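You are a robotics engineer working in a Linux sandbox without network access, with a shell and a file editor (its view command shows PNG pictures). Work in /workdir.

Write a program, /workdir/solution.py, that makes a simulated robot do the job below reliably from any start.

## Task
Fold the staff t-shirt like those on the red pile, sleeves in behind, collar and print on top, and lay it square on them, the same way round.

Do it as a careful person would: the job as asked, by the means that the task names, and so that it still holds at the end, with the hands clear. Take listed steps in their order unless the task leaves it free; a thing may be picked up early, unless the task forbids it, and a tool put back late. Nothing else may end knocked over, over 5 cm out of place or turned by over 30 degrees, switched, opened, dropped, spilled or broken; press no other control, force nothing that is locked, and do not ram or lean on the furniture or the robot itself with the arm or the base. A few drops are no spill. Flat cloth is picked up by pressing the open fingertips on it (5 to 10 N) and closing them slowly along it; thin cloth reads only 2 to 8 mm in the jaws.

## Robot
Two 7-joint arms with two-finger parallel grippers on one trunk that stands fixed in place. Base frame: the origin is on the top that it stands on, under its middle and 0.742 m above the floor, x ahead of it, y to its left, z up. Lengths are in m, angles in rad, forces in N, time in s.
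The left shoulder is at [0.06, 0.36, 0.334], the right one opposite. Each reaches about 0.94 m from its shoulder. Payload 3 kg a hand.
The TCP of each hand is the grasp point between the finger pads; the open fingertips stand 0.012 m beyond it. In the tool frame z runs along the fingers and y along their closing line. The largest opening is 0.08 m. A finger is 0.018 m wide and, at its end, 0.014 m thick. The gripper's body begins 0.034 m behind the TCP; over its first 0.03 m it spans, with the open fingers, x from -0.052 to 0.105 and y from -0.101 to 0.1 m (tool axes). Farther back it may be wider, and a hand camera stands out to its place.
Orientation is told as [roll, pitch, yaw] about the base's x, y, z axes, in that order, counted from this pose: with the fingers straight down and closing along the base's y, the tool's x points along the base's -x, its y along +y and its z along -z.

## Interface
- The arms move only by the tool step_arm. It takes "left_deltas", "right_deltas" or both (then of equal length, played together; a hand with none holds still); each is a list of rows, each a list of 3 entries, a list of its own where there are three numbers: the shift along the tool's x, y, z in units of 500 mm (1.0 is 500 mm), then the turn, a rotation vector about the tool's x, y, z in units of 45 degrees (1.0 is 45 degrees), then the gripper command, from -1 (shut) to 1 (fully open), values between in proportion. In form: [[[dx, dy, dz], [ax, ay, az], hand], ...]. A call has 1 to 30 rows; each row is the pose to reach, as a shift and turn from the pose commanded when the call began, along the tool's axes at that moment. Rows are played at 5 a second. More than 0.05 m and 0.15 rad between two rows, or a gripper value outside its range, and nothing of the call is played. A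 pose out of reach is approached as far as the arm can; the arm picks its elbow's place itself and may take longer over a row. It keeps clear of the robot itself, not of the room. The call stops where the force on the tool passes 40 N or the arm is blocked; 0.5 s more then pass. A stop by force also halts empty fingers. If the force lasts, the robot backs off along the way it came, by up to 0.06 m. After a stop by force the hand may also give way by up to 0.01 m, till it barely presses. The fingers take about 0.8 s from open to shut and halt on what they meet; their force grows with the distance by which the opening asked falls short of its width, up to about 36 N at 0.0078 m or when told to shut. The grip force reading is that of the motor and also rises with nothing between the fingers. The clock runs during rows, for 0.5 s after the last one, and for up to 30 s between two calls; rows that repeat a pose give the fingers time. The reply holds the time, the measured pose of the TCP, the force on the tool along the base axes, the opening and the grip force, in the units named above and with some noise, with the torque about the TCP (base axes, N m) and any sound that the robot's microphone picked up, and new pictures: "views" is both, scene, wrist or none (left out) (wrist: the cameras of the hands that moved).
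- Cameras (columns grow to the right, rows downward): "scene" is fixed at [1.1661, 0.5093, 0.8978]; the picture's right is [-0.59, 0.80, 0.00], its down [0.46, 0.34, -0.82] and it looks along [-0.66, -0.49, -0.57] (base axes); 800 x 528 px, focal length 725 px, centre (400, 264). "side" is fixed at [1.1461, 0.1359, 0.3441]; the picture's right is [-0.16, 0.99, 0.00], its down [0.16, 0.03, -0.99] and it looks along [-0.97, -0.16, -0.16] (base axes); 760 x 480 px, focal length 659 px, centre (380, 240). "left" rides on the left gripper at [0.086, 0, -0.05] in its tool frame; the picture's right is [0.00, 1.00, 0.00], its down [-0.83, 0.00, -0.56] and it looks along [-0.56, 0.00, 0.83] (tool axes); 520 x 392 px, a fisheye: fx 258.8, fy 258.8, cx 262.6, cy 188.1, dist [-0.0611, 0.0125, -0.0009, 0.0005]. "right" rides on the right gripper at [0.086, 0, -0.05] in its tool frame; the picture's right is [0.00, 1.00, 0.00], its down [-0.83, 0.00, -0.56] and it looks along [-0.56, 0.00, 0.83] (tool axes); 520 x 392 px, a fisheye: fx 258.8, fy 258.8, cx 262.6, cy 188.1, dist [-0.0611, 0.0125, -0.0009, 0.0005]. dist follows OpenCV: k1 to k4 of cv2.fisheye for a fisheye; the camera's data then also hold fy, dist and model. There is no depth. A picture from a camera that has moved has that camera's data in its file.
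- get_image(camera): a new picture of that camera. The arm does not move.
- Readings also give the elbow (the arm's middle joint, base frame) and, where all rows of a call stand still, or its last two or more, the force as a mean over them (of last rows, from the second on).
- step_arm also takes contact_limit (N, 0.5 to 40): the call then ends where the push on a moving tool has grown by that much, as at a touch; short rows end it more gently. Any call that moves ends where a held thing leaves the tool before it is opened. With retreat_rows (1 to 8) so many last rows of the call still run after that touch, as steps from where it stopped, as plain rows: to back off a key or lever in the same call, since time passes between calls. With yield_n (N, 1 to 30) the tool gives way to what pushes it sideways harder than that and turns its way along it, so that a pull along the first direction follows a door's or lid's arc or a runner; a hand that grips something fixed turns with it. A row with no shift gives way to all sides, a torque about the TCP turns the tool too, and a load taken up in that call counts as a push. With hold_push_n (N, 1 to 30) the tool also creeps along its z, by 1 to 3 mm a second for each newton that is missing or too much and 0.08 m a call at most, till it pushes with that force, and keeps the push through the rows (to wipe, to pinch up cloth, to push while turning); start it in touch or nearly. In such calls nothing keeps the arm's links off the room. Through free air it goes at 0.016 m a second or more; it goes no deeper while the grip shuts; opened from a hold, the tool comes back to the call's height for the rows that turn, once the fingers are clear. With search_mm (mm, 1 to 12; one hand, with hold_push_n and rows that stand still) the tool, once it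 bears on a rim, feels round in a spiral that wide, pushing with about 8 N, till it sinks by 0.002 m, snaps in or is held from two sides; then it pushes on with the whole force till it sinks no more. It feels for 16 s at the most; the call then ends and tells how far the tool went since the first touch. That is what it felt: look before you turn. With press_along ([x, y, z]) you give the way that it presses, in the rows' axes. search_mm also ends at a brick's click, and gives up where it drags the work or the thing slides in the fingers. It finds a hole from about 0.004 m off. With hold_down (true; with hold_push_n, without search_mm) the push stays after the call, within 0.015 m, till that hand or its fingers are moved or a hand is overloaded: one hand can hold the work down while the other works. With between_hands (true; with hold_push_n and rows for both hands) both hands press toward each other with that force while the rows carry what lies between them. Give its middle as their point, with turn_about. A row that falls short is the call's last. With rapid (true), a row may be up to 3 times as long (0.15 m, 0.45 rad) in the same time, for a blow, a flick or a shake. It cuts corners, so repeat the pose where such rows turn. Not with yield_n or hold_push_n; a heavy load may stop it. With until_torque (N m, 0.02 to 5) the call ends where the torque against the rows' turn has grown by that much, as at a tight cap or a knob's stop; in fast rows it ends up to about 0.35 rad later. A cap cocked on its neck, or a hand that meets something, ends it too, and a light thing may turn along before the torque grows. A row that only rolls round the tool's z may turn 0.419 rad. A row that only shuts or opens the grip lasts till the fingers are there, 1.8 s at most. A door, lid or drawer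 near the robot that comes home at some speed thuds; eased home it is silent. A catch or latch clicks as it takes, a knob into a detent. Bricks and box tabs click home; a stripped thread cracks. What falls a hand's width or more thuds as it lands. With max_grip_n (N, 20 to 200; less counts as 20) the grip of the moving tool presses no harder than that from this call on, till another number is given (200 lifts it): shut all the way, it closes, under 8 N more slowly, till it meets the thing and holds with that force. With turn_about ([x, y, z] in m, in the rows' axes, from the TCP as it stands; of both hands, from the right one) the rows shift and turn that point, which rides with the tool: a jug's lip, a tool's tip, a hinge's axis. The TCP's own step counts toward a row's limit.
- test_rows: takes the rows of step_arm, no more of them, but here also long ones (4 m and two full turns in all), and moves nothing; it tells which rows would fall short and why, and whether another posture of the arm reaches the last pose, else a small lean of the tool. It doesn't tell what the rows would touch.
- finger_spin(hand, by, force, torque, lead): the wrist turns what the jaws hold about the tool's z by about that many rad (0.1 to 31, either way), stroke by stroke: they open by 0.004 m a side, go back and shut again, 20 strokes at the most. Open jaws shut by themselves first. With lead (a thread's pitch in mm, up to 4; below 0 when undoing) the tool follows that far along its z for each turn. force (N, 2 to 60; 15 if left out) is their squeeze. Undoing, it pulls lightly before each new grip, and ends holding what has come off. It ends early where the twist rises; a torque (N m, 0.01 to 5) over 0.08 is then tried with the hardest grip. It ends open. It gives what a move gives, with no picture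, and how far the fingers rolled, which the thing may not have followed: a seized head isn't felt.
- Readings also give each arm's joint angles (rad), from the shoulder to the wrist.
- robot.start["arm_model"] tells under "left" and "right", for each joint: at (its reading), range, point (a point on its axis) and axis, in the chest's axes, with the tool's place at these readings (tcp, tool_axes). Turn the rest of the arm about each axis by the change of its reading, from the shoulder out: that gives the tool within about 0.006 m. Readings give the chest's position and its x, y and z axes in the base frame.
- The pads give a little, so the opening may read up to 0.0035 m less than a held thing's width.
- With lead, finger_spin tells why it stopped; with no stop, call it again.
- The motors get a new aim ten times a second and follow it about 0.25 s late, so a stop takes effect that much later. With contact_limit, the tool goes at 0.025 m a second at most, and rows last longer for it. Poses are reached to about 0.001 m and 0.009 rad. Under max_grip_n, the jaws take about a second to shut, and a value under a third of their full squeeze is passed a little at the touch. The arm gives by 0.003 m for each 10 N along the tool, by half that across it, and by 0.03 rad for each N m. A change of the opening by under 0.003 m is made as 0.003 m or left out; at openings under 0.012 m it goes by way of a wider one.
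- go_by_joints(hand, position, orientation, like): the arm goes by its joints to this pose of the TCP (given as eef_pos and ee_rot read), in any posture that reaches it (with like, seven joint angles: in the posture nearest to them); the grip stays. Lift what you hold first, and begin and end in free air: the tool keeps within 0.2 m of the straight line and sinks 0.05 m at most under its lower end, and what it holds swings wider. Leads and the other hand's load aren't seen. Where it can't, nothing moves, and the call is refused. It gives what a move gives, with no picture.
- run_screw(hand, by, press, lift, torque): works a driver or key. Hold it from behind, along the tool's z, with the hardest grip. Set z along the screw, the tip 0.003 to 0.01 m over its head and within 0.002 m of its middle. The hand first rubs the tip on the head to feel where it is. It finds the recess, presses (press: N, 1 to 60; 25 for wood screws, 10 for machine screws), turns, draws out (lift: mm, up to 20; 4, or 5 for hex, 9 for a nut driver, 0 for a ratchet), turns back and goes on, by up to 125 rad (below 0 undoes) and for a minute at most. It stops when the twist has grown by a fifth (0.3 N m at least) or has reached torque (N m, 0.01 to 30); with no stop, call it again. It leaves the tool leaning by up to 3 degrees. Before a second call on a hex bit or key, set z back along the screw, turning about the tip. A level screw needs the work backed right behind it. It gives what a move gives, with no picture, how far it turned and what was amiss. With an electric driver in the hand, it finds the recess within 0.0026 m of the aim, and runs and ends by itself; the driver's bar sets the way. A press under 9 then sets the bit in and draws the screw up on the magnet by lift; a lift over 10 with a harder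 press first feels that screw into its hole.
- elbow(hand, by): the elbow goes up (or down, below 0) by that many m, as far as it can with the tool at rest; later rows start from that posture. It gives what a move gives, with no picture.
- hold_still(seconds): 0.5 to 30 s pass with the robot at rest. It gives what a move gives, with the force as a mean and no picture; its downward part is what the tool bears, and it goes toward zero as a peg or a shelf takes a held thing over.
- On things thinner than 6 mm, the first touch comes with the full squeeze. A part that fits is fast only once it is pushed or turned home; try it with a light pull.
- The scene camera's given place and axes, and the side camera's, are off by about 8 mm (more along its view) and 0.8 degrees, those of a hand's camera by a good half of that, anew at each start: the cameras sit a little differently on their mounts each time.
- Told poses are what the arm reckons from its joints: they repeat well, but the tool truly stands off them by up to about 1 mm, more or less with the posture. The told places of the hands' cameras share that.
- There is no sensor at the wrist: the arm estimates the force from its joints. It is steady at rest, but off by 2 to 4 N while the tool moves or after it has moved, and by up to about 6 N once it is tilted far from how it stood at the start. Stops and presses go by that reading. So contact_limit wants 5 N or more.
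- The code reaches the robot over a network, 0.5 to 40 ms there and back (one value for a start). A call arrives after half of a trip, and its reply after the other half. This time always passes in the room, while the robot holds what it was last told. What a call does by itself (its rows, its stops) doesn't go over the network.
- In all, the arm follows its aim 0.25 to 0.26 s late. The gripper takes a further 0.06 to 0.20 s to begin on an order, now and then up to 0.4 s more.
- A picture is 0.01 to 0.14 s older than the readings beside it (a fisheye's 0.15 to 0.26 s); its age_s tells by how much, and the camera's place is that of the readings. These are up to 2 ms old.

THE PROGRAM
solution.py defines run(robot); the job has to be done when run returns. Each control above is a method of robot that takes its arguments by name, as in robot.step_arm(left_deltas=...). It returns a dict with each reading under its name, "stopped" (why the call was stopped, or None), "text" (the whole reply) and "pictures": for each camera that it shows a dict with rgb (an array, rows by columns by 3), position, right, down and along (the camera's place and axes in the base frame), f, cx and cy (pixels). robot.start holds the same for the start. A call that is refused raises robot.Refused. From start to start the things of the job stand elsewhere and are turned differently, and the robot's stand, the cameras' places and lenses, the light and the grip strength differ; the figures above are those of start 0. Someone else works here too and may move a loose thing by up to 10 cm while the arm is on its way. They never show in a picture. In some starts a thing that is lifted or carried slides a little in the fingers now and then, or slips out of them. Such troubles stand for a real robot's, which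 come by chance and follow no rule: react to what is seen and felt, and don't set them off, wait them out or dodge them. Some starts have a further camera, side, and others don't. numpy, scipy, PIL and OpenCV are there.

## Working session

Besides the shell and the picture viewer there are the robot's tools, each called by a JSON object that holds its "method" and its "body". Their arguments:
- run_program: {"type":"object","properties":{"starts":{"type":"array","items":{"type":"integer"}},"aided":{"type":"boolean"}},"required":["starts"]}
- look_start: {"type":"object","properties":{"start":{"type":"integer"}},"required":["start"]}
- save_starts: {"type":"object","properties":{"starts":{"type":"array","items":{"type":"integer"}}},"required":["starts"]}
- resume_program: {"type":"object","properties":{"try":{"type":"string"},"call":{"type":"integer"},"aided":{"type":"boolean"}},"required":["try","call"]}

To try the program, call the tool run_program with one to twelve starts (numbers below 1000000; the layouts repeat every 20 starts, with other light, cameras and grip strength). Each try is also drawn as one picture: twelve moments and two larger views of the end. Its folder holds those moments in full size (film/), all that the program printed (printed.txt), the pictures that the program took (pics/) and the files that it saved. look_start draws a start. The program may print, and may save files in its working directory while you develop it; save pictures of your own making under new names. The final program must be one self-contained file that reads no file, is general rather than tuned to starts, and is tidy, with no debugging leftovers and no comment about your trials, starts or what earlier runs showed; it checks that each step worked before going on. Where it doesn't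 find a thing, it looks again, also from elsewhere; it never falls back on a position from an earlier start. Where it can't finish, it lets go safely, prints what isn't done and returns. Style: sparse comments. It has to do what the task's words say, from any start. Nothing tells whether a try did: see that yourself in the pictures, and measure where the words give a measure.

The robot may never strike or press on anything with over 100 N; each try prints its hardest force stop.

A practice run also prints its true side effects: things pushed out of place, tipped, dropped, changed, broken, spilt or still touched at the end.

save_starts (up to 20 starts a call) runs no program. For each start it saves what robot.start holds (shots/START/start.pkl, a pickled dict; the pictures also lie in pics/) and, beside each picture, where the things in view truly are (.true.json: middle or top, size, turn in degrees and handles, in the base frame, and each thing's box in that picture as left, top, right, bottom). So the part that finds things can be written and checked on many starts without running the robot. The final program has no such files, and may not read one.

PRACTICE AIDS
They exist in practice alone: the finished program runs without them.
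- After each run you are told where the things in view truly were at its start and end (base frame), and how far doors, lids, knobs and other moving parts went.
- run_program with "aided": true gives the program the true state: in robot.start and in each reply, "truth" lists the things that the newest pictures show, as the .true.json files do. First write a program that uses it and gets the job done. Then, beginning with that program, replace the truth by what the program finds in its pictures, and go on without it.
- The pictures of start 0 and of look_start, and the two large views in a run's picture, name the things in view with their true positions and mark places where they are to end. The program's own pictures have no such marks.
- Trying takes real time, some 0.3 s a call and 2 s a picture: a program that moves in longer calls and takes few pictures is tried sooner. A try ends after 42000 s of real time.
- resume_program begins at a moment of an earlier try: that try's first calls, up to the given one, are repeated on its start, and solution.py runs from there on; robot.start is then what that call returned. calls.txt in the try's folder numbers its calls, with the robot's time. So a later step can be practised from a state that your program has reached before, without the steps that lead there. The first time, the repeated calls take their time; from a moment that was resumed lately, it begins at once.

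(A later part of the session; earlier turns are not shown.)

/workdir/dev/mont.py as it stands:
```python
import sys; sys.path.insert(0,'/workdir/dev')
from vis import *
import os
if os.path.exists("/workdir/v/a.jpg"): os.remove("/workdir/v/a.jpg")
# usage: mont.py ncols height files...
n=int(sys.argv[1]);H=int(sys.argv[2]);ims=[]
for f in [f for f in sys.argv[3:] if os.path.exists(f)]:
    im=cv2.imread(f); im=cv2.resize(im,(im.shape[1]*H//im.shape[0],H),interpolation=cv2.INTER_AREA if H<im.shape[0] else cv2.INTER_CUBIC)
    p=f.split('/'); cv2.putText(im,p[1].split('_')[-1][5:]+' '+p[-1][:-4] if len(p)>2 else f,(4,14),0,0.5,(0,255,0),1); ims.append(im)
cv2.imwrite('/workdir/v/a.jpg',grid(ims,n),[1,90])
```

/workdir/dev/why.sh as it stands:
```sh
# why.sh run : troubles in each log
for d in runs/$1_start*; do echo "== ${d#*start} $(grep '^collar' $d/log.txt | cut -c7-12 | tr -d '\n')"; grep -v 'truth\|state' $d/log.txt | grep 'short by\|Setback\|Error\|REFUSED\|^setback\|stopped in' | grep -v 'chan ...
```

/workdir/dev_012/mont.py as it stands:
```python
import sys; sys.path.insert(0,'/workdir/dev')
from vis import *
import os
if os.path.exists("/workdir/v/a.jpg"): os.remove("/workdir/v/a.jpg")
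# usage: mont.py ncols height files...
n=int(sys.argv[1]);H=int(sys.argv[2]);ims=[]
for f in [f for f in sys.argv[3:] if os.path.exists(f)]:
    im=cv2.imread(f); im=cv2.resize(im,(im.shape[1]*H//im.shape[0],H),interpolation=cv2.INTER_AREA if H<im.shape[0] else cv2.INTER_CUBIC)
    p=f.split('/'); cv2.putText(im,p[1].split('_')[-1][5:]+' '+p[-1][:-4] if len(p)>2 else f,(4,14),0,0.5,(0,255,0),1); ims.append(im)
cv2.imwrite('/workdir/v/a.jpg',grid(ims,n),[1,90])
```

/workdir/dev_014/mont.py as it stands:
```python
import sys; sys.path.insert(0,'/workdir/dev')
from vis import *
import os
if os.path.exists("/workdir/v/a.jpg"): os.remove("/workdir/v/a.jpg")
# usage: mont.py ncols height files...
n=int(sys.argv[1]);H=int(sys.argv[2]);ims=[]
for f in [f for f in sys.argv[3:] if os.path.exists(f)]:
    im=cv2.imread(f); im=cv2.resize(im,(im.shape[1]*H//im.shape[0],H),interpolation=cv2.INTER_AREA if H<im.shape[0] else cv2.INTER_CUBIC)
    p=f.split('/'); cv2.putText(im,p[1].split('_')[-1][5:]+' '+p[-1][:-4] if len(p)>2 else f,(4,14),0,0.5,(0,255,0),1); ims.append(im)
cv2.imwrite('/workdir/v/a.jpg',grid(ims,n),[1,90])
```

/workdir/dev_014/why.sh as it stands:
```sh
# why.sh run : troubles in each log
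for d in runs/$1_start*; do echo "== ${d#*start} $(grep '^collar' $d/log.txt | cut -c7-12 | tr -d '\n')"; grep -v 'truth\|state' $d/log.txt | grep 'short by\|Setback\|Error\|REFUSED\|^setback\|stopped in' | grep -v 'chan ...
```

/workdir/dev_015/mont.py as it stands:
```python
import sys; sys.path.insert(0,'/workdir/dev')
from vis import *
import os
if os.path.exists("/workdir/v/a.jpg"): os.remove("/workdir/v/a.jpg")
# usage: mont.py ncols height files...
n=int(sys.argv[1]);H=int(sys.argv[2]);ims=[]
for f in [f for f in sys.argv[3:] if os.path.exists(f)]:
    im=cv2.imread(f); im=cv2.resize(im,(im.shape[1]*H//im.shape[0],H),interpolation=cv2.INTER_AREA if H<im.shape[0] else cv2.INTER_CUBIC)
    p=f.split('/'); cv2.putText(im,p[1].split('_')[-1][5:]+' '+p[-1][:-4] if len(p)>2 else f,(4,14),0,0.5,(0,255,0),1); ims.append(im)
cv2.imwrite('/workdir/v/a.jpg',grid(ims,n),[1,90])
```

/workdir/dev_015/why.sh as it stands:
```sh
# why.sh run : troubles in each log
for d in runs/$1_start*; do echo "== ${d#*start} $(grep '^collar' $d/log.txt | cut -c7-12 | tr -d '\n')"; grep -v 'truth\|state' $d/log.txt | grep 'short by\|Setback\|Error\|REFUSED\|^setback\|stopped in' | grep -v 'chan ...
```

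```bash
cd /workdir && cat dev/sight.py dev/plan.py dev/spy.py dev/build.sh
```

```text
CELL = 0.0025
CORNER = np.array([-0.2, -0.8, 0.0])
GRID = CORNER + CELL * np.stack(np.meshgrid(np.arange(500), np.arange(700), [0], indexing="ij"), -1)[:, :, 0]
PILE_HEIGHT = 0.04
PILE_SIZE = np.array([0.345, 0.27])


class Frame:
    """A place on the table with a direction: `a` runs from collar to fold, `l` to its left."""

    def __init__(self, origin, angle):
        self.origin, self.angle = np.asarray(origin, float), angle
        self.a, self.l = toward(angle), toward(angle + np.pi / 2)

    def __call__(self, along=0.0, across=0.0, up=0.0):
        along, across, up = (np.asarray(v, float)[..., None] for v in (along, across, up))
        return self.origin + along * self.a + across * self.l + up * UP

    def local(self, p):
        return np.sum((p - self.origin) * self.a, -1), np.sum((p - self.origin) * self.l, -1)


def pile_gap(pile, p):
    along, across = pile.local(p)
    return np.maximum(abs(along) - PILE_SIZE[0] / 2, abs(across) - PILE_SIZE[1] / 2)


class View:
    """A hand camera's picture as layers that can be read at points of the room (NaN where unseen)."""

    def __init__(self, picture, trim=(0, 0, 0)):
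        self.camera = picture
        self.axes = np.stack([picture[axis] for axis in ("right", "down", "along")], 1)
        self.position = picture["position"] + self.axes @ trim
        rgb = cv2.GaussianBlur(picture["rgb"].astype(np.float32), (0, 0), 0.6)
        plain = (rgb.min(2) > 40) & (rgb.max(2) < 240) & (rgb.min(2) > 0.65 * rgb.max(2))
        if plain.sum() > 500:
            rgb /= np.median(rgb[plain] / rgb[plain][:, 1:2], 0)
        r, g, b = np.moveaxis(rgb, 2, 0)
        row, col = np.indices(r.shape)
        across = abs(col - picture["cx"])
        hidden = (row > 335) | ((row > 250) & (across > 60)) | (np.hypot(across, row - picture["cy"]) > 250)
        blind = np.where(hidden, np.nan, 0)
        self.ink = np.clip(np.minimum(((g - b) / (r + 30) - 0.10) / 0.15, (g - 70) / 70), 0, 1) + blind
        self.cloth = np.clip(((r - g) / (r + 20) - 0.17) / 0.25 + 1.2 * self.ink, 0, 1)
        self.grey = np.log(g + 10) + blind

    def read(self, layer, points):
        c = self.camera
        x, y, z = np.moveaxis((points - self.position) @ self.axes, -1, 0)
        r = np.hypot(x, y) + 1e-9
        t = np.arctan2(r, z)
        scale = t * np.polyval([*c["dist"][::-1], 1], t * t) / r
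        where = [c["fy"] * scale * y + c["cy"], c["f"] * scale * x + c["cx"]]
        return ndimage.map_coordinates(getattr(self, layer), where, order=1, cval=np.nan)


def common(views, layer, points):
    return np.nan_to_num(np.fmin.reduce([v.read(layer, points) for v in views]))


def clearest(views, layer, points):
    """Each point as seen by the nearest camera that has it in view."""
    values = np.array([v.read(layer, points) for v in views])
    distance = np.array([length(points - v.position) for v in views]) + 9 * np.isnan(values)
    return np.nan_to_num(np.take_along_axis(values, distance.argmin(0)[None], 0)[0])


def blur(field, size):
    return cv2.GaussianBlur(field.astype(np.float32), (0, 0), size / CELL)


def lookup(field, points):
    cells = np.moveaxis((points - CORNER)[..., :2] / CELL, -1, 0)
    return ndimage.map_coordinates(field, cells, order=1, mode="nearest")


def largest(mask):
    labels, count = ndimage.label(mask)
    return labels == np.argmax(np.bincount(labels.ravel())[1:]) + 1 if count else mask


def outline(mask):
    contours, _ = cv2.findContours(mask.astype(np.uint8), cv2.RETR_EXTERNAL, cv2.CHAIN_APPROX_NONE)
    cells = max(contours, key=len)[:, 0]
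    return GRID[cells[:, 1], cells[:, 0]]


def run_out(cloth, starts, way, reach):
    """How far the cloth goes on from each start along a direction (NaN if it does not end within reach)."""
    steps = np.arange(0, reach, 0.001)
    bare = lookup(cloth, np.atleast_2d(starts)[:, None] + steps[:, None] * way) < 0.5
    return np.where(bare.any(1) & ~bare[:, 0], steps[bare.argmax(1)], np.nan)


def sides(cloth, frame, reach=0.21):
    """Distances from a folded shirt's axes to its left, right, fold and collar edges."""
    along, across = np.linspace(-0.12, 0.14, 14), np.linspace(-0.11, 0.11, 12)
    return (along, across, *(run_out(cloth, frame(along), s * frame.l, reach - 0.04) for s in (1, -1)),
            *(run_out(cloth, frame(0, across), s * frame.a, reach) for s in (1, -1)))


def plan_view(views, height):
    return [clearest(views, layer, GRID + height * UP) for layer in ("cloth", "ink")]


def find_print(cloth, ink):
    emblem = largest((blur(ink, 0.012) > 0.4) & (blur(cloth - ink, 0.04) > 0.15))
    return GRID[emblem].mean(0) if emblem.sum() * CELL ** 2 > 0.004 else None


def find_pile(views, table):
    cloth, ink = plan_view(views, table + PILE_HEIGHT)
    middle = find_print(cloth, ink)
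    if middle is None:
        return None, 0
    middle[2] = table
    angles = np.radians(np.arange(0, 360, 3.0))
    guesses = Frame((middle - 0.075 * toward(angles))[:, None], angles[:, None])
    along, across = (m.ravel() for m in np.meshgrid(np.linspace(-0.21, 0.21, 43), np.linspace(-0.17, 0.17, 35)))
    weight = np.where((abs(along) < PILE_SIZE[0] / 2) & (abs(across) < PILE_SIZE[1] / 2), 2.0, -1.0)
    best = np.argmax(lookup(cloth, guesses(along, across)) @ weight)
    pile = Frame(guesses.origin[best, 0], angles[best])
    for _ in range(2):
        along, across, left, right, fold, collar = sides(cloth, pile)

        def misfit(q):
            return np.concatenate([left - q[1] - q[2] * along - PILE_SIZE[1] / 2,
                                   right + q[1] + q[2] * along - PILE_SIZE[1] / 2,
                                   fold - q[0] + q[2] * across - PILE_SIZE[0] / 2,
                                   collar + q[0] - q[2] * across - PILE_SIZE[0] / 2])

        q = least_squares(lambda q: np.nan_to_num(misfit(q)), np.zeros(3), loss="soft_l1", f_scale=0.004).x
        pile = Frame(pile(q[0], q[1]), pile.angle + q[2])
    return pile, np.mean(abs(misfit(q)) < 0.015)


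def find_brink(views, pile):
    """The table's front edge: a line at table height that every view shows in the same place."""
    angles = pile.angle + np.radians(np.arange(-40, 40, 0.5))
    offsets, run = np.arange(0.15, 0.45, 0.003), np.arange(-0.1, 0.86, 0.008)
    scores = []
    for angle in angles:
        points = Frame(pile.origin, angle)(offsets[:, None], run)
        contrast = []
        for v in views:
            grey = np.where(v.read("cloth", points) > 0.1, np.nan, v.read("grey", points))
            jump = abs((grey[3:] - grey[:-3]).reshape(len(offsets) - 3, -1, 6).mean(2))
            contrast.append(np.minimum(np.nan_to_num(jump), 0.25).mean(1))
        scores.append(contrast)
    scores = np.array(scores)
    agreed = ndimage.maximum_filter(scores, (3, 1, 7)).min(1) + 0.2 * scores.mean(1)
    i, j = np.unravel_index(agreed.argmax(), agreed.shape)
    return Frame(pile.origin + (offsets[j] + 0.0045) * toward(angles[i]), angles[i])


def loose_cloth(views, pile, height=0.005):
    cloth = common(views, "cloth", GRID + (pile.origin[2] + height) * UP)
    mask = largest(blur((cloth > 0.5) & (pile_gap(pile, GRID) > 0.02), 0.004) > 0.5)
    return ndimage.binary_fill_holes(mask) if mask.sum() * CELL ** 2 > 0.015 else None


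def tips(mask):
    """Points where the cloth's outline sticks out, each with its outward direction, the sharpest first."""
    rim = outline(mask)
    around = lookup(blur(mask, 0.05), rim) + 0.3 * lookup(blur(mask, 0.02), rim)
    found = []
    for i in np.argsort(around):
        if all(length(rim[i] - p) > 0.08 for p, _ in found):
            near = GRID[mask][length(GRID[mask] - rim[i]) < 0.07]
            found.append((rim[i], unit(rim[i] - near.mean(0))))
    return found


def rim_and_horns(mask):
    """The outline, anticlockwise in even steps, and the indices of its sharp outward corners."""
    rim = ndimage.gaussian_filter1d(outline(mask), 1.0, axis=0, mode="wrap")
    if np.cross(rim, np.roll(rim, -1, 0))[:, 2].sum() < 0:
        rim = rim[::-1]
    run = np.cumsum(length(rim - np.roll(rim, 1, 0)))
    rim = np.stack([np.interp(np.arange(0, run[-1], CELL), run, c, period=run[-1]) for c in rim.T], 1)
    before, after = unit(rim - np.roll(rim, 7, 0)), unit(np.roll(rim, -7, 0) - rim)
    bend = np.arctan2(np.cross(before, after)[:, 2], np.sum(before * after, 1))
    return rim, np.flatnonzero((bend > 0.35) & (bend == ndimage.maximum_filter1d(bend, 15, mode="wrap")))


def find_collar(mask, expected, leeway):
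    """The neck's frame and the shoulders' edges, left then right: two horns on the outline with a hollow between."""
    rim, horns = rim_and_horns(mask)
    best, found = 3.0, (None, None)
    for i in horns:
        for j in horns[(abs((horns - i) % len(rim) * CELL - 0.17) < 0.06)]:
            neck = Frame((rim[i] + rim[j]) / 2, heading(rim[i] - rim[j]) - np.pi / 2)
            hollow = neck.local(np.roll(rim, -i, 0)[:(j - i) % len(rim)])[0]
            edges = [rim[(k + way * np.arange(70)) % len(rim)] for k, way in ((i, -1), (j, 1))]
            slopes = [np.arctan2(*neck.local(neck.origin + e[40] - e[0]) * np.array([1, s])) for e, s in zip(edges, (1, -1))]
            misfit = length([(length(rim[i] - rim[j]) - 0.155) / 0.025, np.log(max(hollow.mean(), 1e-4) / 0.013) / 0.55,
                             *((slope - 0.5) / 0.3 for slope in slopes), wrap(neck.angle - expected.angle) / 0.5,
                             length((neck.origin - expected.origin) * LEVEL) / leeway])
            if misfit < best:
                best, found = misfit, (Frame(neck(0.016, 0, expected.origin[2]), neck.angle), edges)
    log('collar', best)  #dev
    return found


def lowest_corner(views, centre):
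    """The lowest part of the hanging cloth near a point, from its outlines in several views."""
    span = np.arange(-0.17, 0.17, 0.005)
    points = centre + np.stack(np.meshgrid(span, span, span[12:], indexing="ij"), -1)
    labels, _ = ndimage.label(np.all([v.read("cloth", points) > 0.4 for v in views], 0), np.ones((3, 3, 3)))
    solid = points[(np.bincount(labels.ravel()) > 150)[labels] & (labels > 0)]
    if not len(solid):
        return None
    bottom = solid[np.argsort(solid[:, 2])[3]]
    end = solid[(solid[:, 2] < bottom[2] + 0.03) & (length(solid - bottom) < 0.06)]
    return np.append(end.mean(0)[:2], bottom[2])


VAR={}  #dev
CREASE = 0.146
SHOULDER_GRIP = 0.19


def awkward(hand, p, mast=0.21):
    """How hard it is for a hand to work above a point: too near or far, or by the mast or the other arm."""
    p, own = p * LEVEL, SHOULDER[hand] * LEVEL
    reach, across = length(p - own), length(p - SHOULDER[OTHER[hand]] * LEVEL)
    past = own + unit(p - own) * np.clip(-unit(p - own) @ own, 0, reach)[..., None]
    return (0.5 * excess(0.30 - reach) + 3 * excess(0.23 - reach) + 3 * excess(reach - 0.74)
            + 3 * excess(mast - length(p)) + 3 * excess(0.14 - length(past))
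            + 0.3 * excess(0.31 - across) + 3 * excess(0.25 - across))


def kept_clear(hand, p):
    for centre, room in ((0, 0.2), (SHOULDER[hand], 0.26), (SHOULDER[OTHER[hand]], 0.31)):
        away = (p - centre) * LEVEL
        p = p + unit(away) * excess(room - length(away))
    return p


def blocked(p):
    return excess(0.075 - length(p * LEVEL)) + sum(excess(0.11 - length((p - s) * LEVEL)) for s in SHOULDER.values())


def overhang(brink, p):
    over = np.maximum(brink.local(p)[0], -0.1 - brink.local(p)[1])
    return excess(over + 0.015) + 0.03 * excess(over + 0.1) + blocked(p)


def overlap(pile, p):
    return excess(0.02 - pile_gap(pile, p)) + 0.03 * excess(0.08 - pile_gap(pile, p))


def best_site(cost, degrees, height):
    x, y, angle = (m.ravel() for m in np.meshgrid(np.arange(0.08, 0.62, 0.01), np.arange(-0.28, 0.385, 0.01),
                                                  np.radians(np.arange(*degrees, 5.0))))
    sites = Frame(np.stack([x, y, np.full_like(x, height)], -1), angle)
    costs = cost(sites)
    return Frame(sites.origin[costs.argmin()], angle[costs.argmin()])


def halving_site(pile, brink):
    """Where the neck of the halved shirt is to lie; its right side may rest on the pile."""
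    def cost(site):
        total = awkward("right", site(0.06, CREASE)) + awkward("left", site(0.31, CREASE))
        total += sum(awkward(h, site(along, SIDE[h] * SHOULDER_GRIP)) for h in HANDS for along in (0.055, 0.35))
        total += sum(overhang(brink, site(0, across)) + 0.5 * overlap(pile, site(0, across)) for across in (0, 0.08))
        for across, on_table, off_pile in ((-0.23, 0.3, 0.1), (-0.12, 1, 0.2), (0.04, 2, 1), (0.14, 3, 3), (0.23, 1, 1)):
            for p in (site(along, across) for along in (0.04, 0.19, 0.345)):
                total += on_table * overhang(brink, p) + off_pile * overlap(pile, p)
        return total

    return best_site(cost, (-10, 71), pile.origin[2])


def spreading_site(pile, brink):
    """Where the neck is to land, and the way of the sweep."""
    def cost(site):
        total = awkward("left", site(0.12, 0.165)) + awkward("right", site(0, -0.19)) + awkward("right", site(0.3, -0.33))
        total += sum(0.5 * awkward("left", site(*p), mast=0.165) for p in ((-0.11, 0.2), (-0.03, 0.215), (0.17, 0.25)))
        total += sum(blocked(site(-0.14, across)) for across in np.linspace(-0.4, 0.1, 11))
        for p in ((-0.01, -0.23), (0.02, -0.19), (-0.04, -0.16), (-0.05, -0.06), (0, 0.09), (0.08, 0.2), (0.14, 0.17)):
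            total += 2 * overhang(brink, site(*p)) + 2 * overlap(pile, site(*p))
        for p in ((0.17, 0.27), (0.21, 0.1), (0.25, -0.05), (0.28, -0.2), (0.32, -0.33), (0.03, -0.33)):
            total += 0.4 * overhang(brink, site(*p))
        return total + 0.1 * overlap(pile, site(0.06, -0.3))

    return best_site(cost, (-15, 51), pile.origin[2])


LIMB_RADII = np.array([0.04, 0.04, 0.04, 0.03, 0.06, 0.065, 0.055, 0.085, 0.07, 0.07, 0.08, 0.07])
PALM = np.array([[-0.052, 0, -0.034], [0.105, 0, -0.034], [0, 0.1, -0.034], [0, -0.1, -0.034]])
TILTS = 0.1 * np.array([(x, y, 0) for x in range(-16, 17) for y in range(-16, 17) if np.hypot(x, y) <= 16])
SWAY = 0.25 * length(TILTS[:, None] - TILTS) ** 2


def limbs(hand, p, turn):
    """Spheres along an arm with its elbow up, and the distance from its shoulder to its wrist."""
    x, y, z = np.moveaxis(turn, -1, 0)
    shoulder = SHOULDER[hand]
    back = shoulder - (p - 0.207 * z)
    wrist = p - 0.207 * z + 0.088 * unit(back - z * np.sum(back * z, -1, keepdims=True))
    span, way = length(wrist - shoulder), unit(wrist - shoulder)
    cos = np.clip((span ** 2 - 0.0475) / (0.654 * span), -1, 1)[..., None]
    elbow = shoulder + 0.327 * (cos * way + np.sqrt(1 - cos ** 2) * unit(UP - way * way[..., 2:]))
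    spheres = [p - 0.065 * z + s * y for s in (-0.07, 0, 0.07)] + [p - 0.06 * z + 0.086 * x]
    spheres += [p - s * z for s in (0.14, 0.207, 0.25)] + [wrist + s * (elbow - wrist) for s in (0, 0.33, 0.66, 1)]
    return np.stack(spheres + [(elbow + shoulder) / 2], -2), span


def strain(hand, p, turns, pile, other=None):
    spheres, span = limbs(hand, p, turns)
    cost = 0.4 * excess(0.3 - span) + excess(0.25 - span) + 3 * excess(0.22 - span) + excess(span - 0.68) + 3 * excess(span - 0.71)
    cost += excess(LIMB_RADII + 0.05 - length(spheres * LEVEL)).max(-1)
    for h, shoulder in SHOULDER.items():
        gap = spheres - shoulder
        gap[..., 2] = excess(gap[..., 2])
        cost += excess(LIMB_RADII + 0.11 - length(gap))[..., :7 if h == hand else None].max(-1)
    cost += excess(LIMB_RADII + 0.165 - length(spheres - SHOULDER[OTHER[hand]] * [1, 0.86, 1])).max(-1)
    palm = p + np.swapaxes(turns @ PALM.T, -1, -2)
    floor = pile.origin[2] + PILE_HEIGHT * (pile_gap(pile, palm) < 0.01) if pile else 0
    cost += 5 * excess(floor + 0.018 - palm[..., 2]).max(-1)
    if other is not None:
        gaps = length(spheres[..., None, :] - limbs(OTHER[hand], *other[:2])[0])
        gap = (gaps - LIMB_RADII[:, None] - LIMB_RADII).min((-1, -2))
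        cost += 0.5 * excess(0.085 - gap) + 2 * excess(0.065 - gap)
    return cost


def best_pair(options, pile, standing):
    """From {hand: (position, orientations, their costs)}, the orientations that suit both arms."""
    chosen, poses = {}, {h: None if h in options else standing[h] for h in HANDS}
    for hand in list(options) * len(options):
        p, turns, cost = options[hand]
        chosen[hand] = np.argmin(cost + strain(hand, p, turns, pile, poses[OTHER[hand]]))
        poses[hand] = (p, turns[chosen[hand]])
    return chosen


def leaning_path(hand, path, others, pile):
    """Poses along a path of (position, yaw, tilt), leant smoothly so that the arm is strained least."""
    total, layers = 0.25 * length(TILTS) ** 2, []
    for (p, yaw, tilt), other, weight in zip(path, others, [1] * (len(path) - 1) + [3]):
        moves = total + SWAY
        turns = spin(TILTS + tilt) @ down(yaw)
        cost = 0.04 * length(TILTS) ** 2 + excess(length(TILTS + tilt) - 1.7) + strain(hand, p, turns, pile, other)
        total = (moves.min(1) if layers else total) + weight * cost
        layers.append((p, turns, moves.argmin(1)))
    poses, i = [], total.argmin()
    for p, turns, before in layers[::-1]:
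        poses, i = [(p, turns[i])] + poses, before[i]
    return poses


import json as _json, time as _time, traceback as _tb
_LOG=open('log.txt','w')
def log(*a):
    print(*[np.round(x,4).tolist() if isinstance(x,(np.ndarray,float)) else x for x in a],file=_LOG,flush=True)
class Spy:
    def __init__(s,robot): s._r=robot; s.start=robot.start; s.Refused=robot.Refused; s.n=0; s.truth=robot.start.get('truth'); s.shirt=None; s.note(robot.start)
    def note(s,r):
        for t in r.get('truth') or []:
            if t['name']=='staff t-shirt': s.shirt=t; log('   truth',t)
    def __getattr__(s,name):
        def call(**k):
            t0=_time.time(); s.n+=1
            try: r=getattr(s._r,name)(**k)
            except s.Refused as e: log('#',s.n,name,'REFUSED',e); raise
            for c,v in (r.get('pictures') or {}).items():
                cv2.imwrite(f'c{s.n:03d}_{c}.png',v['rgb'][...,::-1])
                _json.dump({k:(x.tolist() if isinstance(x,np.ndarray) else x) for k,x in v.items() if k!='rgb'},open(f'c{s.n:03d}_{c}.json','w'))
            extra=[l for l in r['text'].split('\n') if not l.startswith(('left_','right_','chest','time_s','left joints allow','right joints allow','stops so far','stopped in'))]
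            fn=[f.name for f in _tb.extract_stack() if f.filename==__file__ and f.name not in('call','move','run','test','fits','go')][-2:]
            if 'left_eef_pos' in r and name!='test_rows':
                log('#',s.n,'/'.join(fn),'t',r['time_s'],*[f"{h[0]}{np.round(r[h+'_eef_pos'],3).tolist()} w{r[h+'_gripper_width']}" for h in HANDS if h+'_deltas' in k or k.get('hand')==h],list(r.get('pictures') or '') or '',r['stopped'] or '',extra or '')
                log('   state',*[(r[h+'_joint angles'],r[h+'_force']) for h in HANDS],'real',round(_time.time()-t0,1))
            else: log('#',s.n,'/'.join(fn),name,extra)
            s.note(r)
            return r
        return call
_run=run
def run(robot):
    try: _run(Spy(robot))
    except Exception: log(_tb.format_exc()); print('EXC')
cd /workdir; cat dev/motion.py dev/sight.py dev/plan.py dev/job.py dev/spy.py > solution.py
```

```bash
cd /workdir && sh dev/why.sh 016 2>&1 | cut -c1-330 | head -80
```

```text
== 12 
# 8 lift_by_tip/pinch t 24.1 l[0.207, -0.017, 0.008] w0.0504 ['scene', 'left'] stopped in row 2 (left hand): the force on the tool passed its limit at 51 N (the readings are from after the stop); the commanded pose is now the measured one 
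<run_path>.Setback: the shirt is not in the fingers
== 13 
AttributeError: 'NoneType' object has no attribute 'astype'
== 15  1.571
== 16  1.553
# 25 take_shoulders/pinch t 72.3 l[0.363, 0.082, 0.012] w0.0301 r[0.296, -0.303, 0.015] w0.0301 ['scene', 'right', 'left'] stopped in row 2 (right hand): the force on the tool passed its limit at 59 N (the readings are from after the stop); the commanded pose 
<run_path>.Setback: the shirt is not in the fingers
== 17  1.381
<run_path>.Setback: the shirt is not in the fingers
== 19  0.529
== 2  1.051
<run_path>.Setback: the shirt is not in the fingers
== 3  0.397
== 4  1.561
== 5  0.591
<run_path>.Setback: the shirt is not in the fingers
== 8 
AttributeError: 'NoneType' object has no attribute 'astype'
== 9 
AttributeError: 'NoneType' object has no attribute 'astype'
```

```bash
cd /workdir && for s in 2 5 12 17 4 16 8 9 3 19 15 13; do echo "== $s $(head -2 runs/016_start$s/log.txt | grep push | cut -c1-150)"; grep -A1 'pinch t\|MISSED' runs/016_start$s/log.txt | grep -v '^--\|truth' | python3 -c "
import sys,re
for l in sys.stdin:
    if l.startswith('   state'):
        m=re.findall(r'\], \[([^\]]*)\]\)',l); print('   F',m)
    else: print(re.sub(r\"\['scene.*?\]\",'',l.rstrip())[:170],end='')
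"; done
```

```text
== 2 2 {'d': 0.145, 's': 0.009, 'p': 0, 'o': 0.05, 'push': 5, 'n': 1, 'cs': 0, 'beta': 1.25, 'ro': 0.05}
# 6 lift_by_tip/pinch t 20.5 l[0.186, -0.051, 0.036] w0.06   F ['-0.6, 2.1, 2.5', '1.5, 1.1, -0.6']
# 7 lift_by_tip/pinch t 23.2 l[0.186, -0.05, 0.03] w0.06   F ['-0.1, 1.0, 1.2', '1.5, 1.3, -0.7']
# 8 lift_by_tip/pinch t 28.9 l[0.185, -0.051, 0.018] w0.0024    F ['0.5, 1.9, 4.1', '1.4, 0.9, -0.7']
# 21 take_shoulders/pinch t 66.7 r[0.312, -0.331, 0.039] w0.05   F ['-0.9, 1.7, 2.3', '0.9, 2.1, -1.9']
# 22 take_shoulders/pinch t 68.0 l[0.414, 0.176, 0.042] w0.0499   F ['-1.0, 2.0, 2.3', '0.9, 2.4, -1.9']
# 23 take_shoulders/pinch t 72.4 l[0.334, 0.056, 0.042] w0.0499   F ['-0.9, 0.6, 4.0', '0.9, 1.8, -1.6']
# 24 take_shoulders/pinch t 75.1 l[0.333, 0.056, 0.04] w0.0499 r[0.305, -0.333, 0.026] w0.05   F ['-0.2, 1.8, 4.0', '2.7, 0.6, 2.1']
# 25 take_shoulders/pinch t 76.6 l[0.333, 0.056, 0.04] w0.0 r[0.304, -0.332, 0.025] w0.0    F ['-0.4, 1.8, 3.5', '0.1, 0.3, 5.2']
MISSED right# 26 take_shoulders/pinch t 78.4 r[0.304, -0.333, 0.038] w0.05   F ['-0.4, 1.8, 3.6', '1.2, 0.0, -3.3']
# 27 take_shoulders/pinch t 79.9 r[0.303, -0.333, 0.027] w0.05  stopped in row 5 (right hand): the force on the tool changed by as much as was asked; the commanded pose n   F ['-0.4, 1.8, 3.5', '-0.3, 0.1, -1.6']
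# 28 take_shoulders/pinch t 81.0 r[0.303, -0.333, 0.027] w0.0   F ['-0.4, 1.8, 3.5', '0.9, 1.3, -3.3']
MISSED left# 29 take_shoulders/pinch t 82.7 l[0.333, 0.056, 0.055] w0.0496   F ['-1.2, 1.7, 2.9', '0.6, 1.1, -3.2']
# 30 take_shoulders/pinch t 84.8 l[0.333, 0.056, 0.025] w0.0496   F ['-1.1, 1.6, 1.9', '0.5, 1.3, -3.3']
# 31 take_shoulders/pinch t 86.1 l[0.333, 0.056, 0.025] w0.0   F ['-1.2, 1.6, 1.9', '0.6, 1.1, -3.4']
== 5 5 {'d': 0.145, 's': 0.015, 'p': 0, 'o': 0.05, 'push': 8, 'n': 1, 'cs': 0.004, 'beta': 1.25, 'ro': 0.05}
# 6 lift_by_tip/pinch t 20.4 l[0.294, -0.096, 0.035] w0.06   F ['0.3, -1.6, 2.4', '0.4, 1.6, 1.0']
# 7 lift_by_tip/pinch t 23.1 l[0.294, -0.096, 0.019] w0.06   F ['0.7, -1.1, 1.5', '0.4, 1.6, 0.9']
# 8 lift_by_tip/pinch t 25.8 l[0.295, -0.097, 0.009] w0.0053    F ['0.1, -3.2, 6.8', '0.4, 1.6, 1.0']
# 21 take_shoulders/pinch t 62.7 r[0.362, -0.297, 0.033] w0.05   F ['0.1, -2.8, -0.1', '-1.6, 1.7, 0.2']
# 22 take_shoulders/pinch t 63.9 l[0.409, 0.186, 0.031] w0.05   F ['1.5, -3.0, 0.3', '-1.3, 1.9, 0.8']
# 23 take_shoulders/pinch t 68.3 l[0.373, 0.095, 0.031] w0.05   F ['1.5, -2.1, 1.1', '-0.9, 2.4, -0.5']
# 24 take_shoulders/pinch t 71.0 l[0.373, 0.096, 0.016] w0.05 r[0.361, -0.297, 0.028] w0.0498   F ['-0.5, -2.2, 1.7', '-3.4, 3.1, 15.2']
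# 25 take_shoulders/pinch t 76.7 l[0.374, 0.095, 0.008] w0.0025 r[0.355, -0.297, 0.01] w0.0    F ['0.2, -1.0, 4.9', '1.2, 1.6, 2.3']
MISSED right# 26 take_shoulders/pinch t 78.5 r[0.354, -0.297, 0.023] w0.0505   F ['0.6, -1.4, 9.6', '-2.0, 1.6, 0.4']
# 27 take_shoulders/pinch t 79.5 r[0.354, -0.297, 0.022] w0.0505  stopped in row 2 (right hand): the force on the tool changed by as much as was asked; the commanded pose   F ['1.3, -2.0, 2.8', '-2.4, 2.4, 1.3']
# 28 take_shoulders/pinch t 80.6 r[0.354, -0.297, 0.022] w0.0   F ['1.7, -2.2, 2.9', '-1.0, 2.0, 0.1']
== 12 12 {'d': 0.145, 's': 0.009, 'p': 0.3, 'o': 0.05, 'push': 11, 'n': 1, 'cs': 0.004, 'beta': 1.25, 'ro': 0.05}
# 6 lift_by_tip/pinch t 20.4 l[0.206, -0.016, 0.035] w0.06   F ['-0.6, 1.6, -1.6', '0.0, 0.0, 0.6']
# 7 lift_by_tip/pinch t 23.1 l[0.206, -0.017, 0.009] w0.06   F ['-1.1, -1.2, 0.8', '-0.1, -0.1, 0.5']
# 8 lift_by_tip/pinch t 24.1 l[0.207, -0.017, 0.008] w0.0504  stopped in row 2 (left hand): the force on the tool passed its limit at 51 N (the readings are from after th   F ['0.3, 1.7, -1.5', '0.2, 0.3, 1.0']
== 17 17 {'d': 0.145, 's': 0.015, 'p': 0.3, 'o': 0.05, 'push': 5, 'n': 3, 'cs': 0, 'beta': 1.25, 'ro': 0.05}
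# 7 lift_by_tip/pinch t 23.9 l[0.426, 0.012, 0.035] w0.0601   F ['-0.1, 1.2, 2.3', '0.6, 0.9, 1.3']
# 8 lift_by_tip/pinch t 26.6 l[0.427, 0.013, 0.028] w0.0601   F ['-0.1, 0.4, 4.0', '0.6, 0.9, 1.2']
# 9 lift_by_tip/pinch t 30.1 l[0.426, 0.012, 0.023] w0.0    F ['0.6, 0.0, 3.4', '0.7, 0.8, 1.2']
MISSED left# 10 lift_by_tip/pinch t 31.9 l[0.426, 0.013, 0.038] w0.0601   F ['-0.4, 0.6, -0.4', '0.7, 0.9, 1.3']
# 11 lift_by_tip/pinch t 34.0 l[0.426, 0.013, 0.009] w0.0601   F ['0.4, 0.8, 1.5', '0.7, 0.9, 1.2']
# 12 lift_by_tip/pinch t 36.8 l[0.426, 0.013, 0.009] w0.0065   F ['-1.4, 1.6, 3.3', '0.7, 0.8, 1.3']
# 26 take_shoulders/pinch t 78.1 r[0.33, -0.26, 0.029] w0.0499   F ['0.3, 0.2, 2.6', '0.4, 0.8, -0.2']
# 27 take_shoulders/pinch t 79.2 l[0.39, 0.226, 0.032] w0.0502   F ['0.4, 0.2, 1.9', '0.3, 0.8, -0.2']
# 28 take_shoulders/pinch t 83.6 l[0.347, 0.128, 0.033] w0.0502   F ['0.2, 1.5, 2.7', '1.1, 0.5, -0.5']
# 29 take_shoulders/pinch t 86.3 l[0.347, 0.129, 0.028] w0.0502 r[0.326, -0.258, 0.02] w0.0499   F ['2.0, 1.3, 3.1', '2.6, -1.3, 2.1']
# 30 take_shoulders/pinch t 88.2 l[0.346, 0.129, 0.027] w0.0 r[0.325, -0.257, 0.019] w0.0    F ['1.4, 1.8, 3.7', '1.0, -0.6, 3.4']
MISSED right# 31 take_shoulders/pinch t 90.0 r[0.325, -0.258, 0.033] w0.0504   F ['1.4, 1.8, 3.7', '0.1, 0.9, 1.3']
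# 32 take_shoulders/pinch t 91.7 r[0.325, -0.258, 0.019] w0.0504  stopped in row 6 (right hand): the force on the tool changed by as much as was asked; the commanded pose   F ['1.4, 1.9, 3.7', '1.2, -0.7, 2.3']
# 33 take_shoulders/pinch t 93.0 r[0.325, -0.258, 0.019] w0.0   F ['1.5, 1.8, 3.5', '0.5, -0.6, 3.2']
MISSED left# 34 take_shoulders/pinch t 94.7 l[0.346, 0.129, 0.042] w0.0497   F ['1.7, 2.1, -0.2', '0.6, -0.6, 3.1']
# 35 take_shoulders/pinch t 96.8 l[0.346, 0.129, 0.012] w0.0497   F ['-0.1, 2.4, 1.8', '0.7, -0.6, 3.0']
# 36 take_shoulders/pinch t 102.3 l[0.347, 0.129, 0.012] w0.0   F ['-0.3, 2.1, 2.1', '0.7, -0.5, 2.9']
== 4 4 {'d': 0.145, 's': 0.009, 'p': 0, 'o': 0.05, 'push': 8, 'n': 3, 'cs': 0, 'beta': 1.25, 'ro': 0.05}
# 6 lift_by_tip/pinch t 20.9 l[0.443, -0.037, 0.034] w0.0601   F ['0.2, 1.1, -0.2', '2.3, 0.5, -1.3']
# 7 lift_by_tip/pinch t 23.6 l[0.444, -0.038, 0.011] w0.0601   F ['0.6, 1.5, 7.6', '2.3, 0.5, -1.3']
# 8 lift_by_tip/pinch t 34.9 l[0.443, -0.038, 0.011] w0.0061    F ['-0.6, 2.4, 7.6', '2.2, 0.5, -1.3']
# 21 take_shoulders/pinch t 73.4 r[0.317, -0.25, 0.034] w0.0497   F ['-0.1, 0.3, 0.6', '0.9, 0.0, 0.7']
# 22 take_shoulders/pinch t 74.7 l[0.379, 0.236, 0.034] w0.05   F ['0.0, 0.7, -1.4', '0.9, 0.1, 0.7']
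# 23 take_shoulders/pinch t 79.8 l[0.341, 0.137, 0.034] w0.05   F ['0.0, 0.5, -0.9', '1.3, -1.2, 0.0']
# 24 take_shoulders/pinch t 82.5 l[0.34, 0.139, 0.013] w0.05 r[0.309, -0.25, 0.018] w0.0497   F ['-0.3, 0.5, 6.6', '1.6, -1.3, 0.0']
# 25 take_shoulders/pinch t 85.5 l[0.34, 0.138, 0.013] w0.0032 r[0.309, -0.249, 0.014] w0.0032    F ['-0.1, -2.1, 4.5', '3.9, -1.0, 17.7']
# 32 take_crease/pinch t 113.2 r[0.244, -0.094, 0.035] w0.05   F ['-0.8, -0.6, -0.4', '-1.2, 1.0, 0.2']
# 33 take_crease/pinch t 117.1 l[0.439, 0.023, 0.032] w0.05   F ['0.0, 1.5, -0.9', '-1.1, 0.8, 0.2']
# 34 take_crease/pinch t 119.8 l[0.435, 0.02, 0.016] w0.05 r[0.242, -0.095, 0.016] w0.05   F ['1.7, 2.3, 7.4', '-0.4, -1.1, 5.8']
# 35 take_crease/pinch t 126.9 l[0.436, 0.019, 0.016] w0.0076 r[0.242, -0.095, 0.016] w0.0076    F ['0.6, 0.2, 8.4', '-0.1, -0.4, 8.5']
== 16 16 {'d': 0.145, 's': 0.015, 'p': 0, 'o': 0.05, 'push': 11, 'n': 3, 'cs': 0.004, 'beta': 1.25, 'ro': 0.05}
# 7 lift_by_tip/pinch t 22.9 l[0.188, -0.008, 0.035] w0.0598   F ['0.3, -0.4, 0.0', '-1.0, -0.6, -0.5']
# 8 lift_by_tip/pinch t 25.7 l[0.188, -0.009, 0.011] w0.0602   F ['1.4, 1.3, 6.4', '-1.0, -0.6, -0.6']
# 9 lift_by_tip/pinch t 27.8 l[0.188, -0.009, 0.012] w0.0049    F ['-0.4, -1.1, 5.1', '-0.9, 0.7, 0.1']
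# 21 take_shoulders/pinch t 62.5 r[0.307, -0.301, 0.032] w0.0497   F ['0.0, -1.5, -0.7', '-1.9, 0.8, 2.6']
# 22 take_shoulders/pinch t 64.0 l[0.414, 0.177, 0.033] w0.0497   F ['-0.1, -1.3, -0.7', '-1.8, 0.8, 2.6']
# 23 take_shoulders/pinch t 68.4 l[0.363, 0.084, 0.033] w0.0497   F ['0.8, 0.1, 0.0', '-1.0, -0.2, 1.0']
# 24 take_shoulders/pinch t 71.1 l[0.363, 0.083, 0.012] w0.0497 r[0.296, -0.303, 0.015] w0.0497   F ['-0.3, -1.0, 5.0', '1.1, 0.8, 5.3']
# 25 take_shoulders/pinch t 72.3 l[0.363, 0.082, 0.012] w0.0301 r[0.296, -0.303, 0.015] w0.0301  stopped in row 2 (right hand): the force on the tool passed its limit at    F ['-0.3, 0.7, 2.7', '-0.4, -0.9, 3.8']
== 8 8 {'d': 0.145, 's': 0.009, 'p': 0.3, 'o': 0.05, 'push': 5, 'n': 1, 'cs': 0.004, 'beta': 1.25, 'ro': 0.05}
# 6 lift_by_tip/pinch t 21.5 l[0.512, 0.023, 0.036] w0.0598   F ['-1.5, -0.9, 0.7', '-0.5, -0.3, -0.5']
# 7 lift_by_tip/pinch t 24.2 l[0.512, 0.023, 0.022] w0.0598   F ['-0.7, -1.0, 0.8', '-0.5, -0.3, -0.5']
# 8 lift_by_tip/pinch t 27.4 l[0.512, 0.022, 0.014] w0.0038    F ['-1.3, -1.0, 3.7', '-0.6, -0.3, -0.5']
== 9 9 {'d': 0.145, 's': 0.015, 'p': 0.3, 'o': 0.05, 'push': 8, 'n': 1, 'cs': 0, 'beta': 1.25, 'ro': 0.05}
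# 6 lift_by_tip/pinch t 19.7 l[0.32, 0.165, 0.034] w0.06   F ['1.2, -0.4, -0.1', '-1.4, -1.0, -0.2']
# 7 lift_by_tip/pinch t 22.4 l[0.315, 0.168, 0.014] w0.06   F ['0.1, -0.8, 2.0', '-1.2, -1.0, -0.3']
# 8 lift_by_tip/pinch t 24.8 l[0.315, 0.169, 0.012] w0.0064    F ['-0.6, -0.7, 7.9', '-1.2, -1.0, -0.2']
== 3 3 {'d': 0.145, 's': 0.009, 'p': 0, 'o': 0.05, 'push': 11, 'n': 1, 'cs': 0, 'beta': 1.25, 'ro': 0.05}
# 6 lift_by_tip/pinch t 19.9 l[0.288, 0.113, 0.035] w0.06   F ['0.9, 0.4, 2.8', '-1.7, 1.9, -1.7']
# 7 lift_by_tip/pinch t 22.6 l[0.285, 0.115, 0.016] w0.06   F ['1.8, 1.2, 1.6', '-1.7, 2.0, -1.7']
# 8 lift_by_tip/pinch t 28.3 l[0.283, 0.115, 0.012] w0.0061    F ['0.3, 1.2, 2.5', '-0.5, 1.8, -0.4']
# 21 take_shoulders/pinch t 65.9 r[0.25, 0.09, 0.037] w0.0498   F ['0.6, 1.3, 1.0', '-0.5, 0.2, 2.1']
# 22 take_shoulders/pinch t 67.0 l[0.529, 0.488, 0.034] w0.0502   F ['0.9, 1.9, 1.4', '-0.4, -0.1, 2.0']
# 23 take_shoulders/pinch t 69.8 l[0.464, 0.423, 0.034] w0.0502   F ['0.8, 1.8, 1.2', '-0.9, -0.5, 0.5']
# 24 take_shoulders/pinch t 72.5 l[0.463, 0.422, 0.01] w0.0502 r[0.25, 0.092, 0.009] w0.0502   F ['0.4, 1.4, 1.9', '-3.6, -2.5, 11.0']
# 25 take_shoulders/pinch t 78.2 l[0.465, 0.423, 0.009] w0.0049 r[0.251, 0.093, 0.009] w0.0042    F ['-0.5, -1.9, 11.1', '1.5, 1.4, 10.9']
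# 35 take_crease/pinch t 105.4 r[0.214, 0.054, 0.032] w0.0502   F ['1.0, 1.0, 2.5', '-1.7, 0.3, -0.2']
# 36 take_crease/pinch t 110.8 l[0.432, 0.148, 0.032] w0.0502   F ['0.0, 2.3, 0.5', '-1.7, 0.3, -0.2']
# 37 take_crease/pinch t 113.5 l[0.428, 0.146, 0.013] w0.0502 r[0.215, 0.054, 0.012] w0.0498   F ['0.3, 2.3, 10.9', '-0.9, -2.6, 10.6']
# 38 take_crease/pinch t 119.2 l[0.427, 0.145, 0.013] w0.0076 r[0.216, 0.054, 0.012] w0.0061    F ['1.2, 2.0, 11.2', '-1.4, 0.9, 9.4']
== 19 19 {'d': 0.145, 's': 0.015, 'p': 0, 'o': 0.05, 'push': 5, 'n': 3, 'cs': 0.004, 'beta': 1.25, 'ro': 0.05}
# 6 lift_by_tip/pinch t 19.9 l[0.384, 0.198, 0.035] w0.06   F ['-0.2, -0.8, 0.0', '0.5, 0.5, -0.2']
# 7 lift_by_tip/pinch t 22.6 l[0.382, 0.199, 0.019] w0.06   F ['1.0, 0.2, 0.9', '0.6, 0.4, -0.4']
# 8 lift_by_tip/pinch t 28.7 l[0.382, 0.199, 0.016] w0.0044    F ['-0.8, 1.2, 5.8', '0.5, 0.3, -0.1']
# 21 take_shoulders/pinch t 66.2 r[0.283, 0.143, 0.041] w0.0498   F ['-1.1, 0.2, -1.6', '1.1, 0.8, 1.7']
# 22 take_shoulders/pinch t 67.3 l[0.578, 0.538, 0.04] w0.0496   F ['0.3, 0.1, -1.2', '0.5, 0.6, 1.0']
# 23 take_shoulders/pinch t 70.1 l[0.506, 0.469, 0.04] w0.0496   F ['0.0, -0.2, 0.2', '0.2, -0.2, 0.8']
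# 24 take_shoulders/pinch t 72.8 l[0.506, 0.468, 0.02] w0.0496 r[0.283, 0.142, 0.028] w0.0498   F ['0.2, 0.0, 0.2', '1.3, 0.1, 1.6']
# 25 take_shoulders/pinch t 75.3 l[0.507, 0.469, 0.014] w0.0022 r[0.283, 0.142, 0.023] w0.0    F ['-1.1, 0.0, 4.4', '1.5, -0.2, 0.8']
MISSED right# 26 take_shoulders/pinch t 77.0 r[0.282, 0.142, 0.038] w0.0504   F ['-1.0, 0.0, 4.5', '1.2, -0.4, -0.1']
# 27 take_shoulders/pinch t 79.2 r[0.283, 0.143, 0.015] w0.0504  stopped in row 8 (right hand): the force on the tool changed by as much as was asked; the commanded pose    F ['-0.5, -0.9, 0.5', '0.7, -0.5, 1.1']
# 28 take_shoulders/pinch t 84.7 r[0.284, 0.142, 0.015] w0.004   F ['-0.8, -1.4, 0.6', '1.4, 0.9, 2.8']
# 36 take_crease/pinch t 112.0 r[0.384, 0.316, 0.038] w0.0498   F ['0.9, 0.3, -1.6', '-0.3, 1.5, 0.8']
# 37 take_crease/pinch t 116.5 l[0.601, 0.275, 0.04] w0.05   F ['-0.3, -0.5, 0.1', '-0.7, 1.5, -0.2']
# 38 take_crease/pinch t 119.2 l[0.596, 0.275, 0.022] w0.05 r[0.389, 0.315, 0.023] w0.0498   F ['0.9, -0.6, 0.0', '0.6, 0.1, 2.2']
# 39 take_crease/pinch t 122.8 l[0.594, 0.276, 0.018] w0.0052 r[0.392, 0.315, 0.019] w0.0034    F ['1.4, -0.1, 4.2', '0.2, 0.0, 6.0']
# 43 take_crease/pinch t 130.1 r[0.399, 0.313, 0.037] w0.0498   F ['1.0, 0.0, -1.2', '-0.2, 0.2, 1.3']
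# 44 take_crease/pinch t 132.0 l[0.6, 0.275, 0.038] w0.0502   F ['0.7, 0.0, 0.5', '0.4, 0.8, 0.3']
# 45 take_crease/pinch t 134.7 l[0.595, 0.275, 0.021] w0.0502 r[0.405, 0.312, 0.022] w0.0498   F ['1.3, -0.5, 0.7', '-0.3, 1.3, 3.5']
# 46 take_crease/pinch t 142.2 l[0.595, 0.276, 0.018] w0.0076 r[0.406, 0.312, 0.022] w0.0062    F ['0.5, -0.4, 4.2', '0.4, -1.6, 5.6']
== 15 15 {'d': 0.145, 's': 0.009, 'p': 0.3, 'o': 0.05, 'push': 8, 'n': 3, 'cs': 0.004, 'beta': 1.25, 'ro': 0.05}
# 6 lift_by_tip/pinch t 20.3 l[0.25, 0.218, 0.032] w0.06   F ['-0.9, 1.1, 1.7', '-0.9, -0.8, 1.0']
# 7 lift_by_tip/pinch t 23.0 l[0.238, 0.224, 0.009] w0.06   F ['-0.6, 0.3, 1.9', '-0.8, -0.8, 1.1']
# 8 lift_by_tip/pinch t 30.1 l[0.238, 0.224, 0.009] w0.0052    F ['0.4, 1.3, 2.3', '-1.5, -0.8, 0.5']
# 20 take_shoulders/pinch t 68.5 r[0.23, 0.103, 0.034] w0.0499   F ['0.7, -0.5, -0.5', '-0.4, 0.6, 1.4']
# 21 take_shoulders/pinch t 69.6 l[0.527, 0.489, 0.033] w0.0502   F ['0.7, -0.2, -0.4', '-0.4, 0.6, 1.4']
# 22 take_shoulders/pinch t 73.1 l[0.453, 0.433, 0.032] w0.0502   F ['-1.0, 1.1, 0.4', '-1.2, -0.6, 1.1']
# 23 take_shoulders/pinch t 75.8 l[0.453, 0.434, 0.007] w0.0502 r[0.23, 0.104, 0.02] w0.0499   F ['-0.5, 0.0, 3.5', '-1.0, 1.1, 2.7']
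# 24 take_shoulders/pinch t 83.3 l[0.454, 0.434, 0.006] w0.0055 r[0.231, 0.104, 0.006] w0.0    F ['0.3, -0.1, 7.9', '-2.4, -0.1, 7.9']
MISSED right# 25 take_shoulders/pinch t 85.1 r[0.231, 0.103, 0.017] w0.0505   F ['0.2, 0.0, 8.1', '0.2, -1.2, -0.3']
# 26 take_shoulders/pinch t 86.6 r[0.231, 0.104, 0.007] w0.0505  stopped in row 5 (right hand): the force on the tool changed by as much as was asked; the commanded pose    F ['-0.8, -0.6, 1.6', '-0.5, -0.4, 4.9']
# 27 take_shoulders/pinch t 92.1 r[0.231, 0.103, 0.007] w0.0038   F ['-0.7, -0.8, 1.8', '0.2, 0.2, 3.6']
# 36 take_crease/pinch t 120.6 r[0.248, 0.144, 0.034] w0.0496   F ['-0.6, -0.3, -0.3', '0.3, -0.8, 0.8']
# 37 take_crease/pinch t 124.4 l[0.469, 0.2, 0.033] w0.0499   F ['0.5, 0.8, 1.1', '0.3, -0.8, 0.8']
# 38 take_crease/pinch t 127.1 l[0.463, 0.199, 0.01] w0.0499 r[0.25, 0.145, 0.016] w0.0496   F ['0.0, 0.0, 5.0', '-1.6, -0.8, 2.3']
# 39 take_crease/pinch t 134.6 l[0.463, 0.198, 0.01] w0.0061 r[0.251, 0.146, 0.01] w0.0081    F ['-0.6, 1.4, 8.2', '0.2, 0.4, 8.4']
== 13 13 {'d': 0.145, 's': 0.015, 'p': 0.3, 'o': 0.05, 'push': 11, 'n': 3, 'cs': 0, 'beta': 1.25, 'ro': 0.05}
# 6 lift_by_tip/pinch t 21.6 l[0.281, 0.217, 0.03] w0.0598   F ['-0.6, -2.2, 2.8', '-0.9, -0.4, -0.7']
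# 7 lift_by_tip/pinch t 24.4 l[0.274, 0.221, 0.015] w0.0598   F ['1.2, -0.8, 3.6', '-0.9, -0.5, -0.8']
# 8 lift_by_tip/pinch t 26.5 l[0.27, 0.223, 0.009] w0.0054    F ['0.9, -2.4, 9.8', '-0.9, -0.4, -0.8']
```

```bash
cd /workdir && ls runs/016_start2/ | head -50; python3 dev/mont.py 3 400 runs/016_start2/c025_scene.png runs/016_start2/c025_right.png runs/016_start2/c025_left.png runs/016_start5/c025_scene.png runs/016_start5/c025_right.png runs/016_start5/c025_left.png  runs/016_start17/c030_scene.png runs/016_start17/c030_right.png runs/016_start17/c030_left.png
```

```text
c001_left.json
c001_left.png
c001_right.json
c001_right.png
c001_scene.json
c001_scene.png
c002_left.json
c002_left.png
c002_right.json
c002_right.png
c002_scene.json
c002_scene.png
c003_left.json
c003_left.png
c003_right.json
c003_right.png
c003_scene.json
c003_scene.png
c004_left.json
c004_left.png
c004_right.json
c004_right.png
c004_scene.json
c004_scene.png
c005_left.json
c005_left.png
c005_right.json
c005_right.png
c005_scene.json
c005_scene.png
c008_left.json
c008_left.png
c008_scene.json
c008_scene.png
c010_right.json
c010_right.png
c010_scene.json
c010_scene.png
c011_right.json
c011_right.png
c011_scene.json
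c011_scene.png
c012_right.json
c012_right.png
c012_scene.json
c012_scene.png
c017_scene.json
c017_scene.png
c020_right.json
c020_right.png
```

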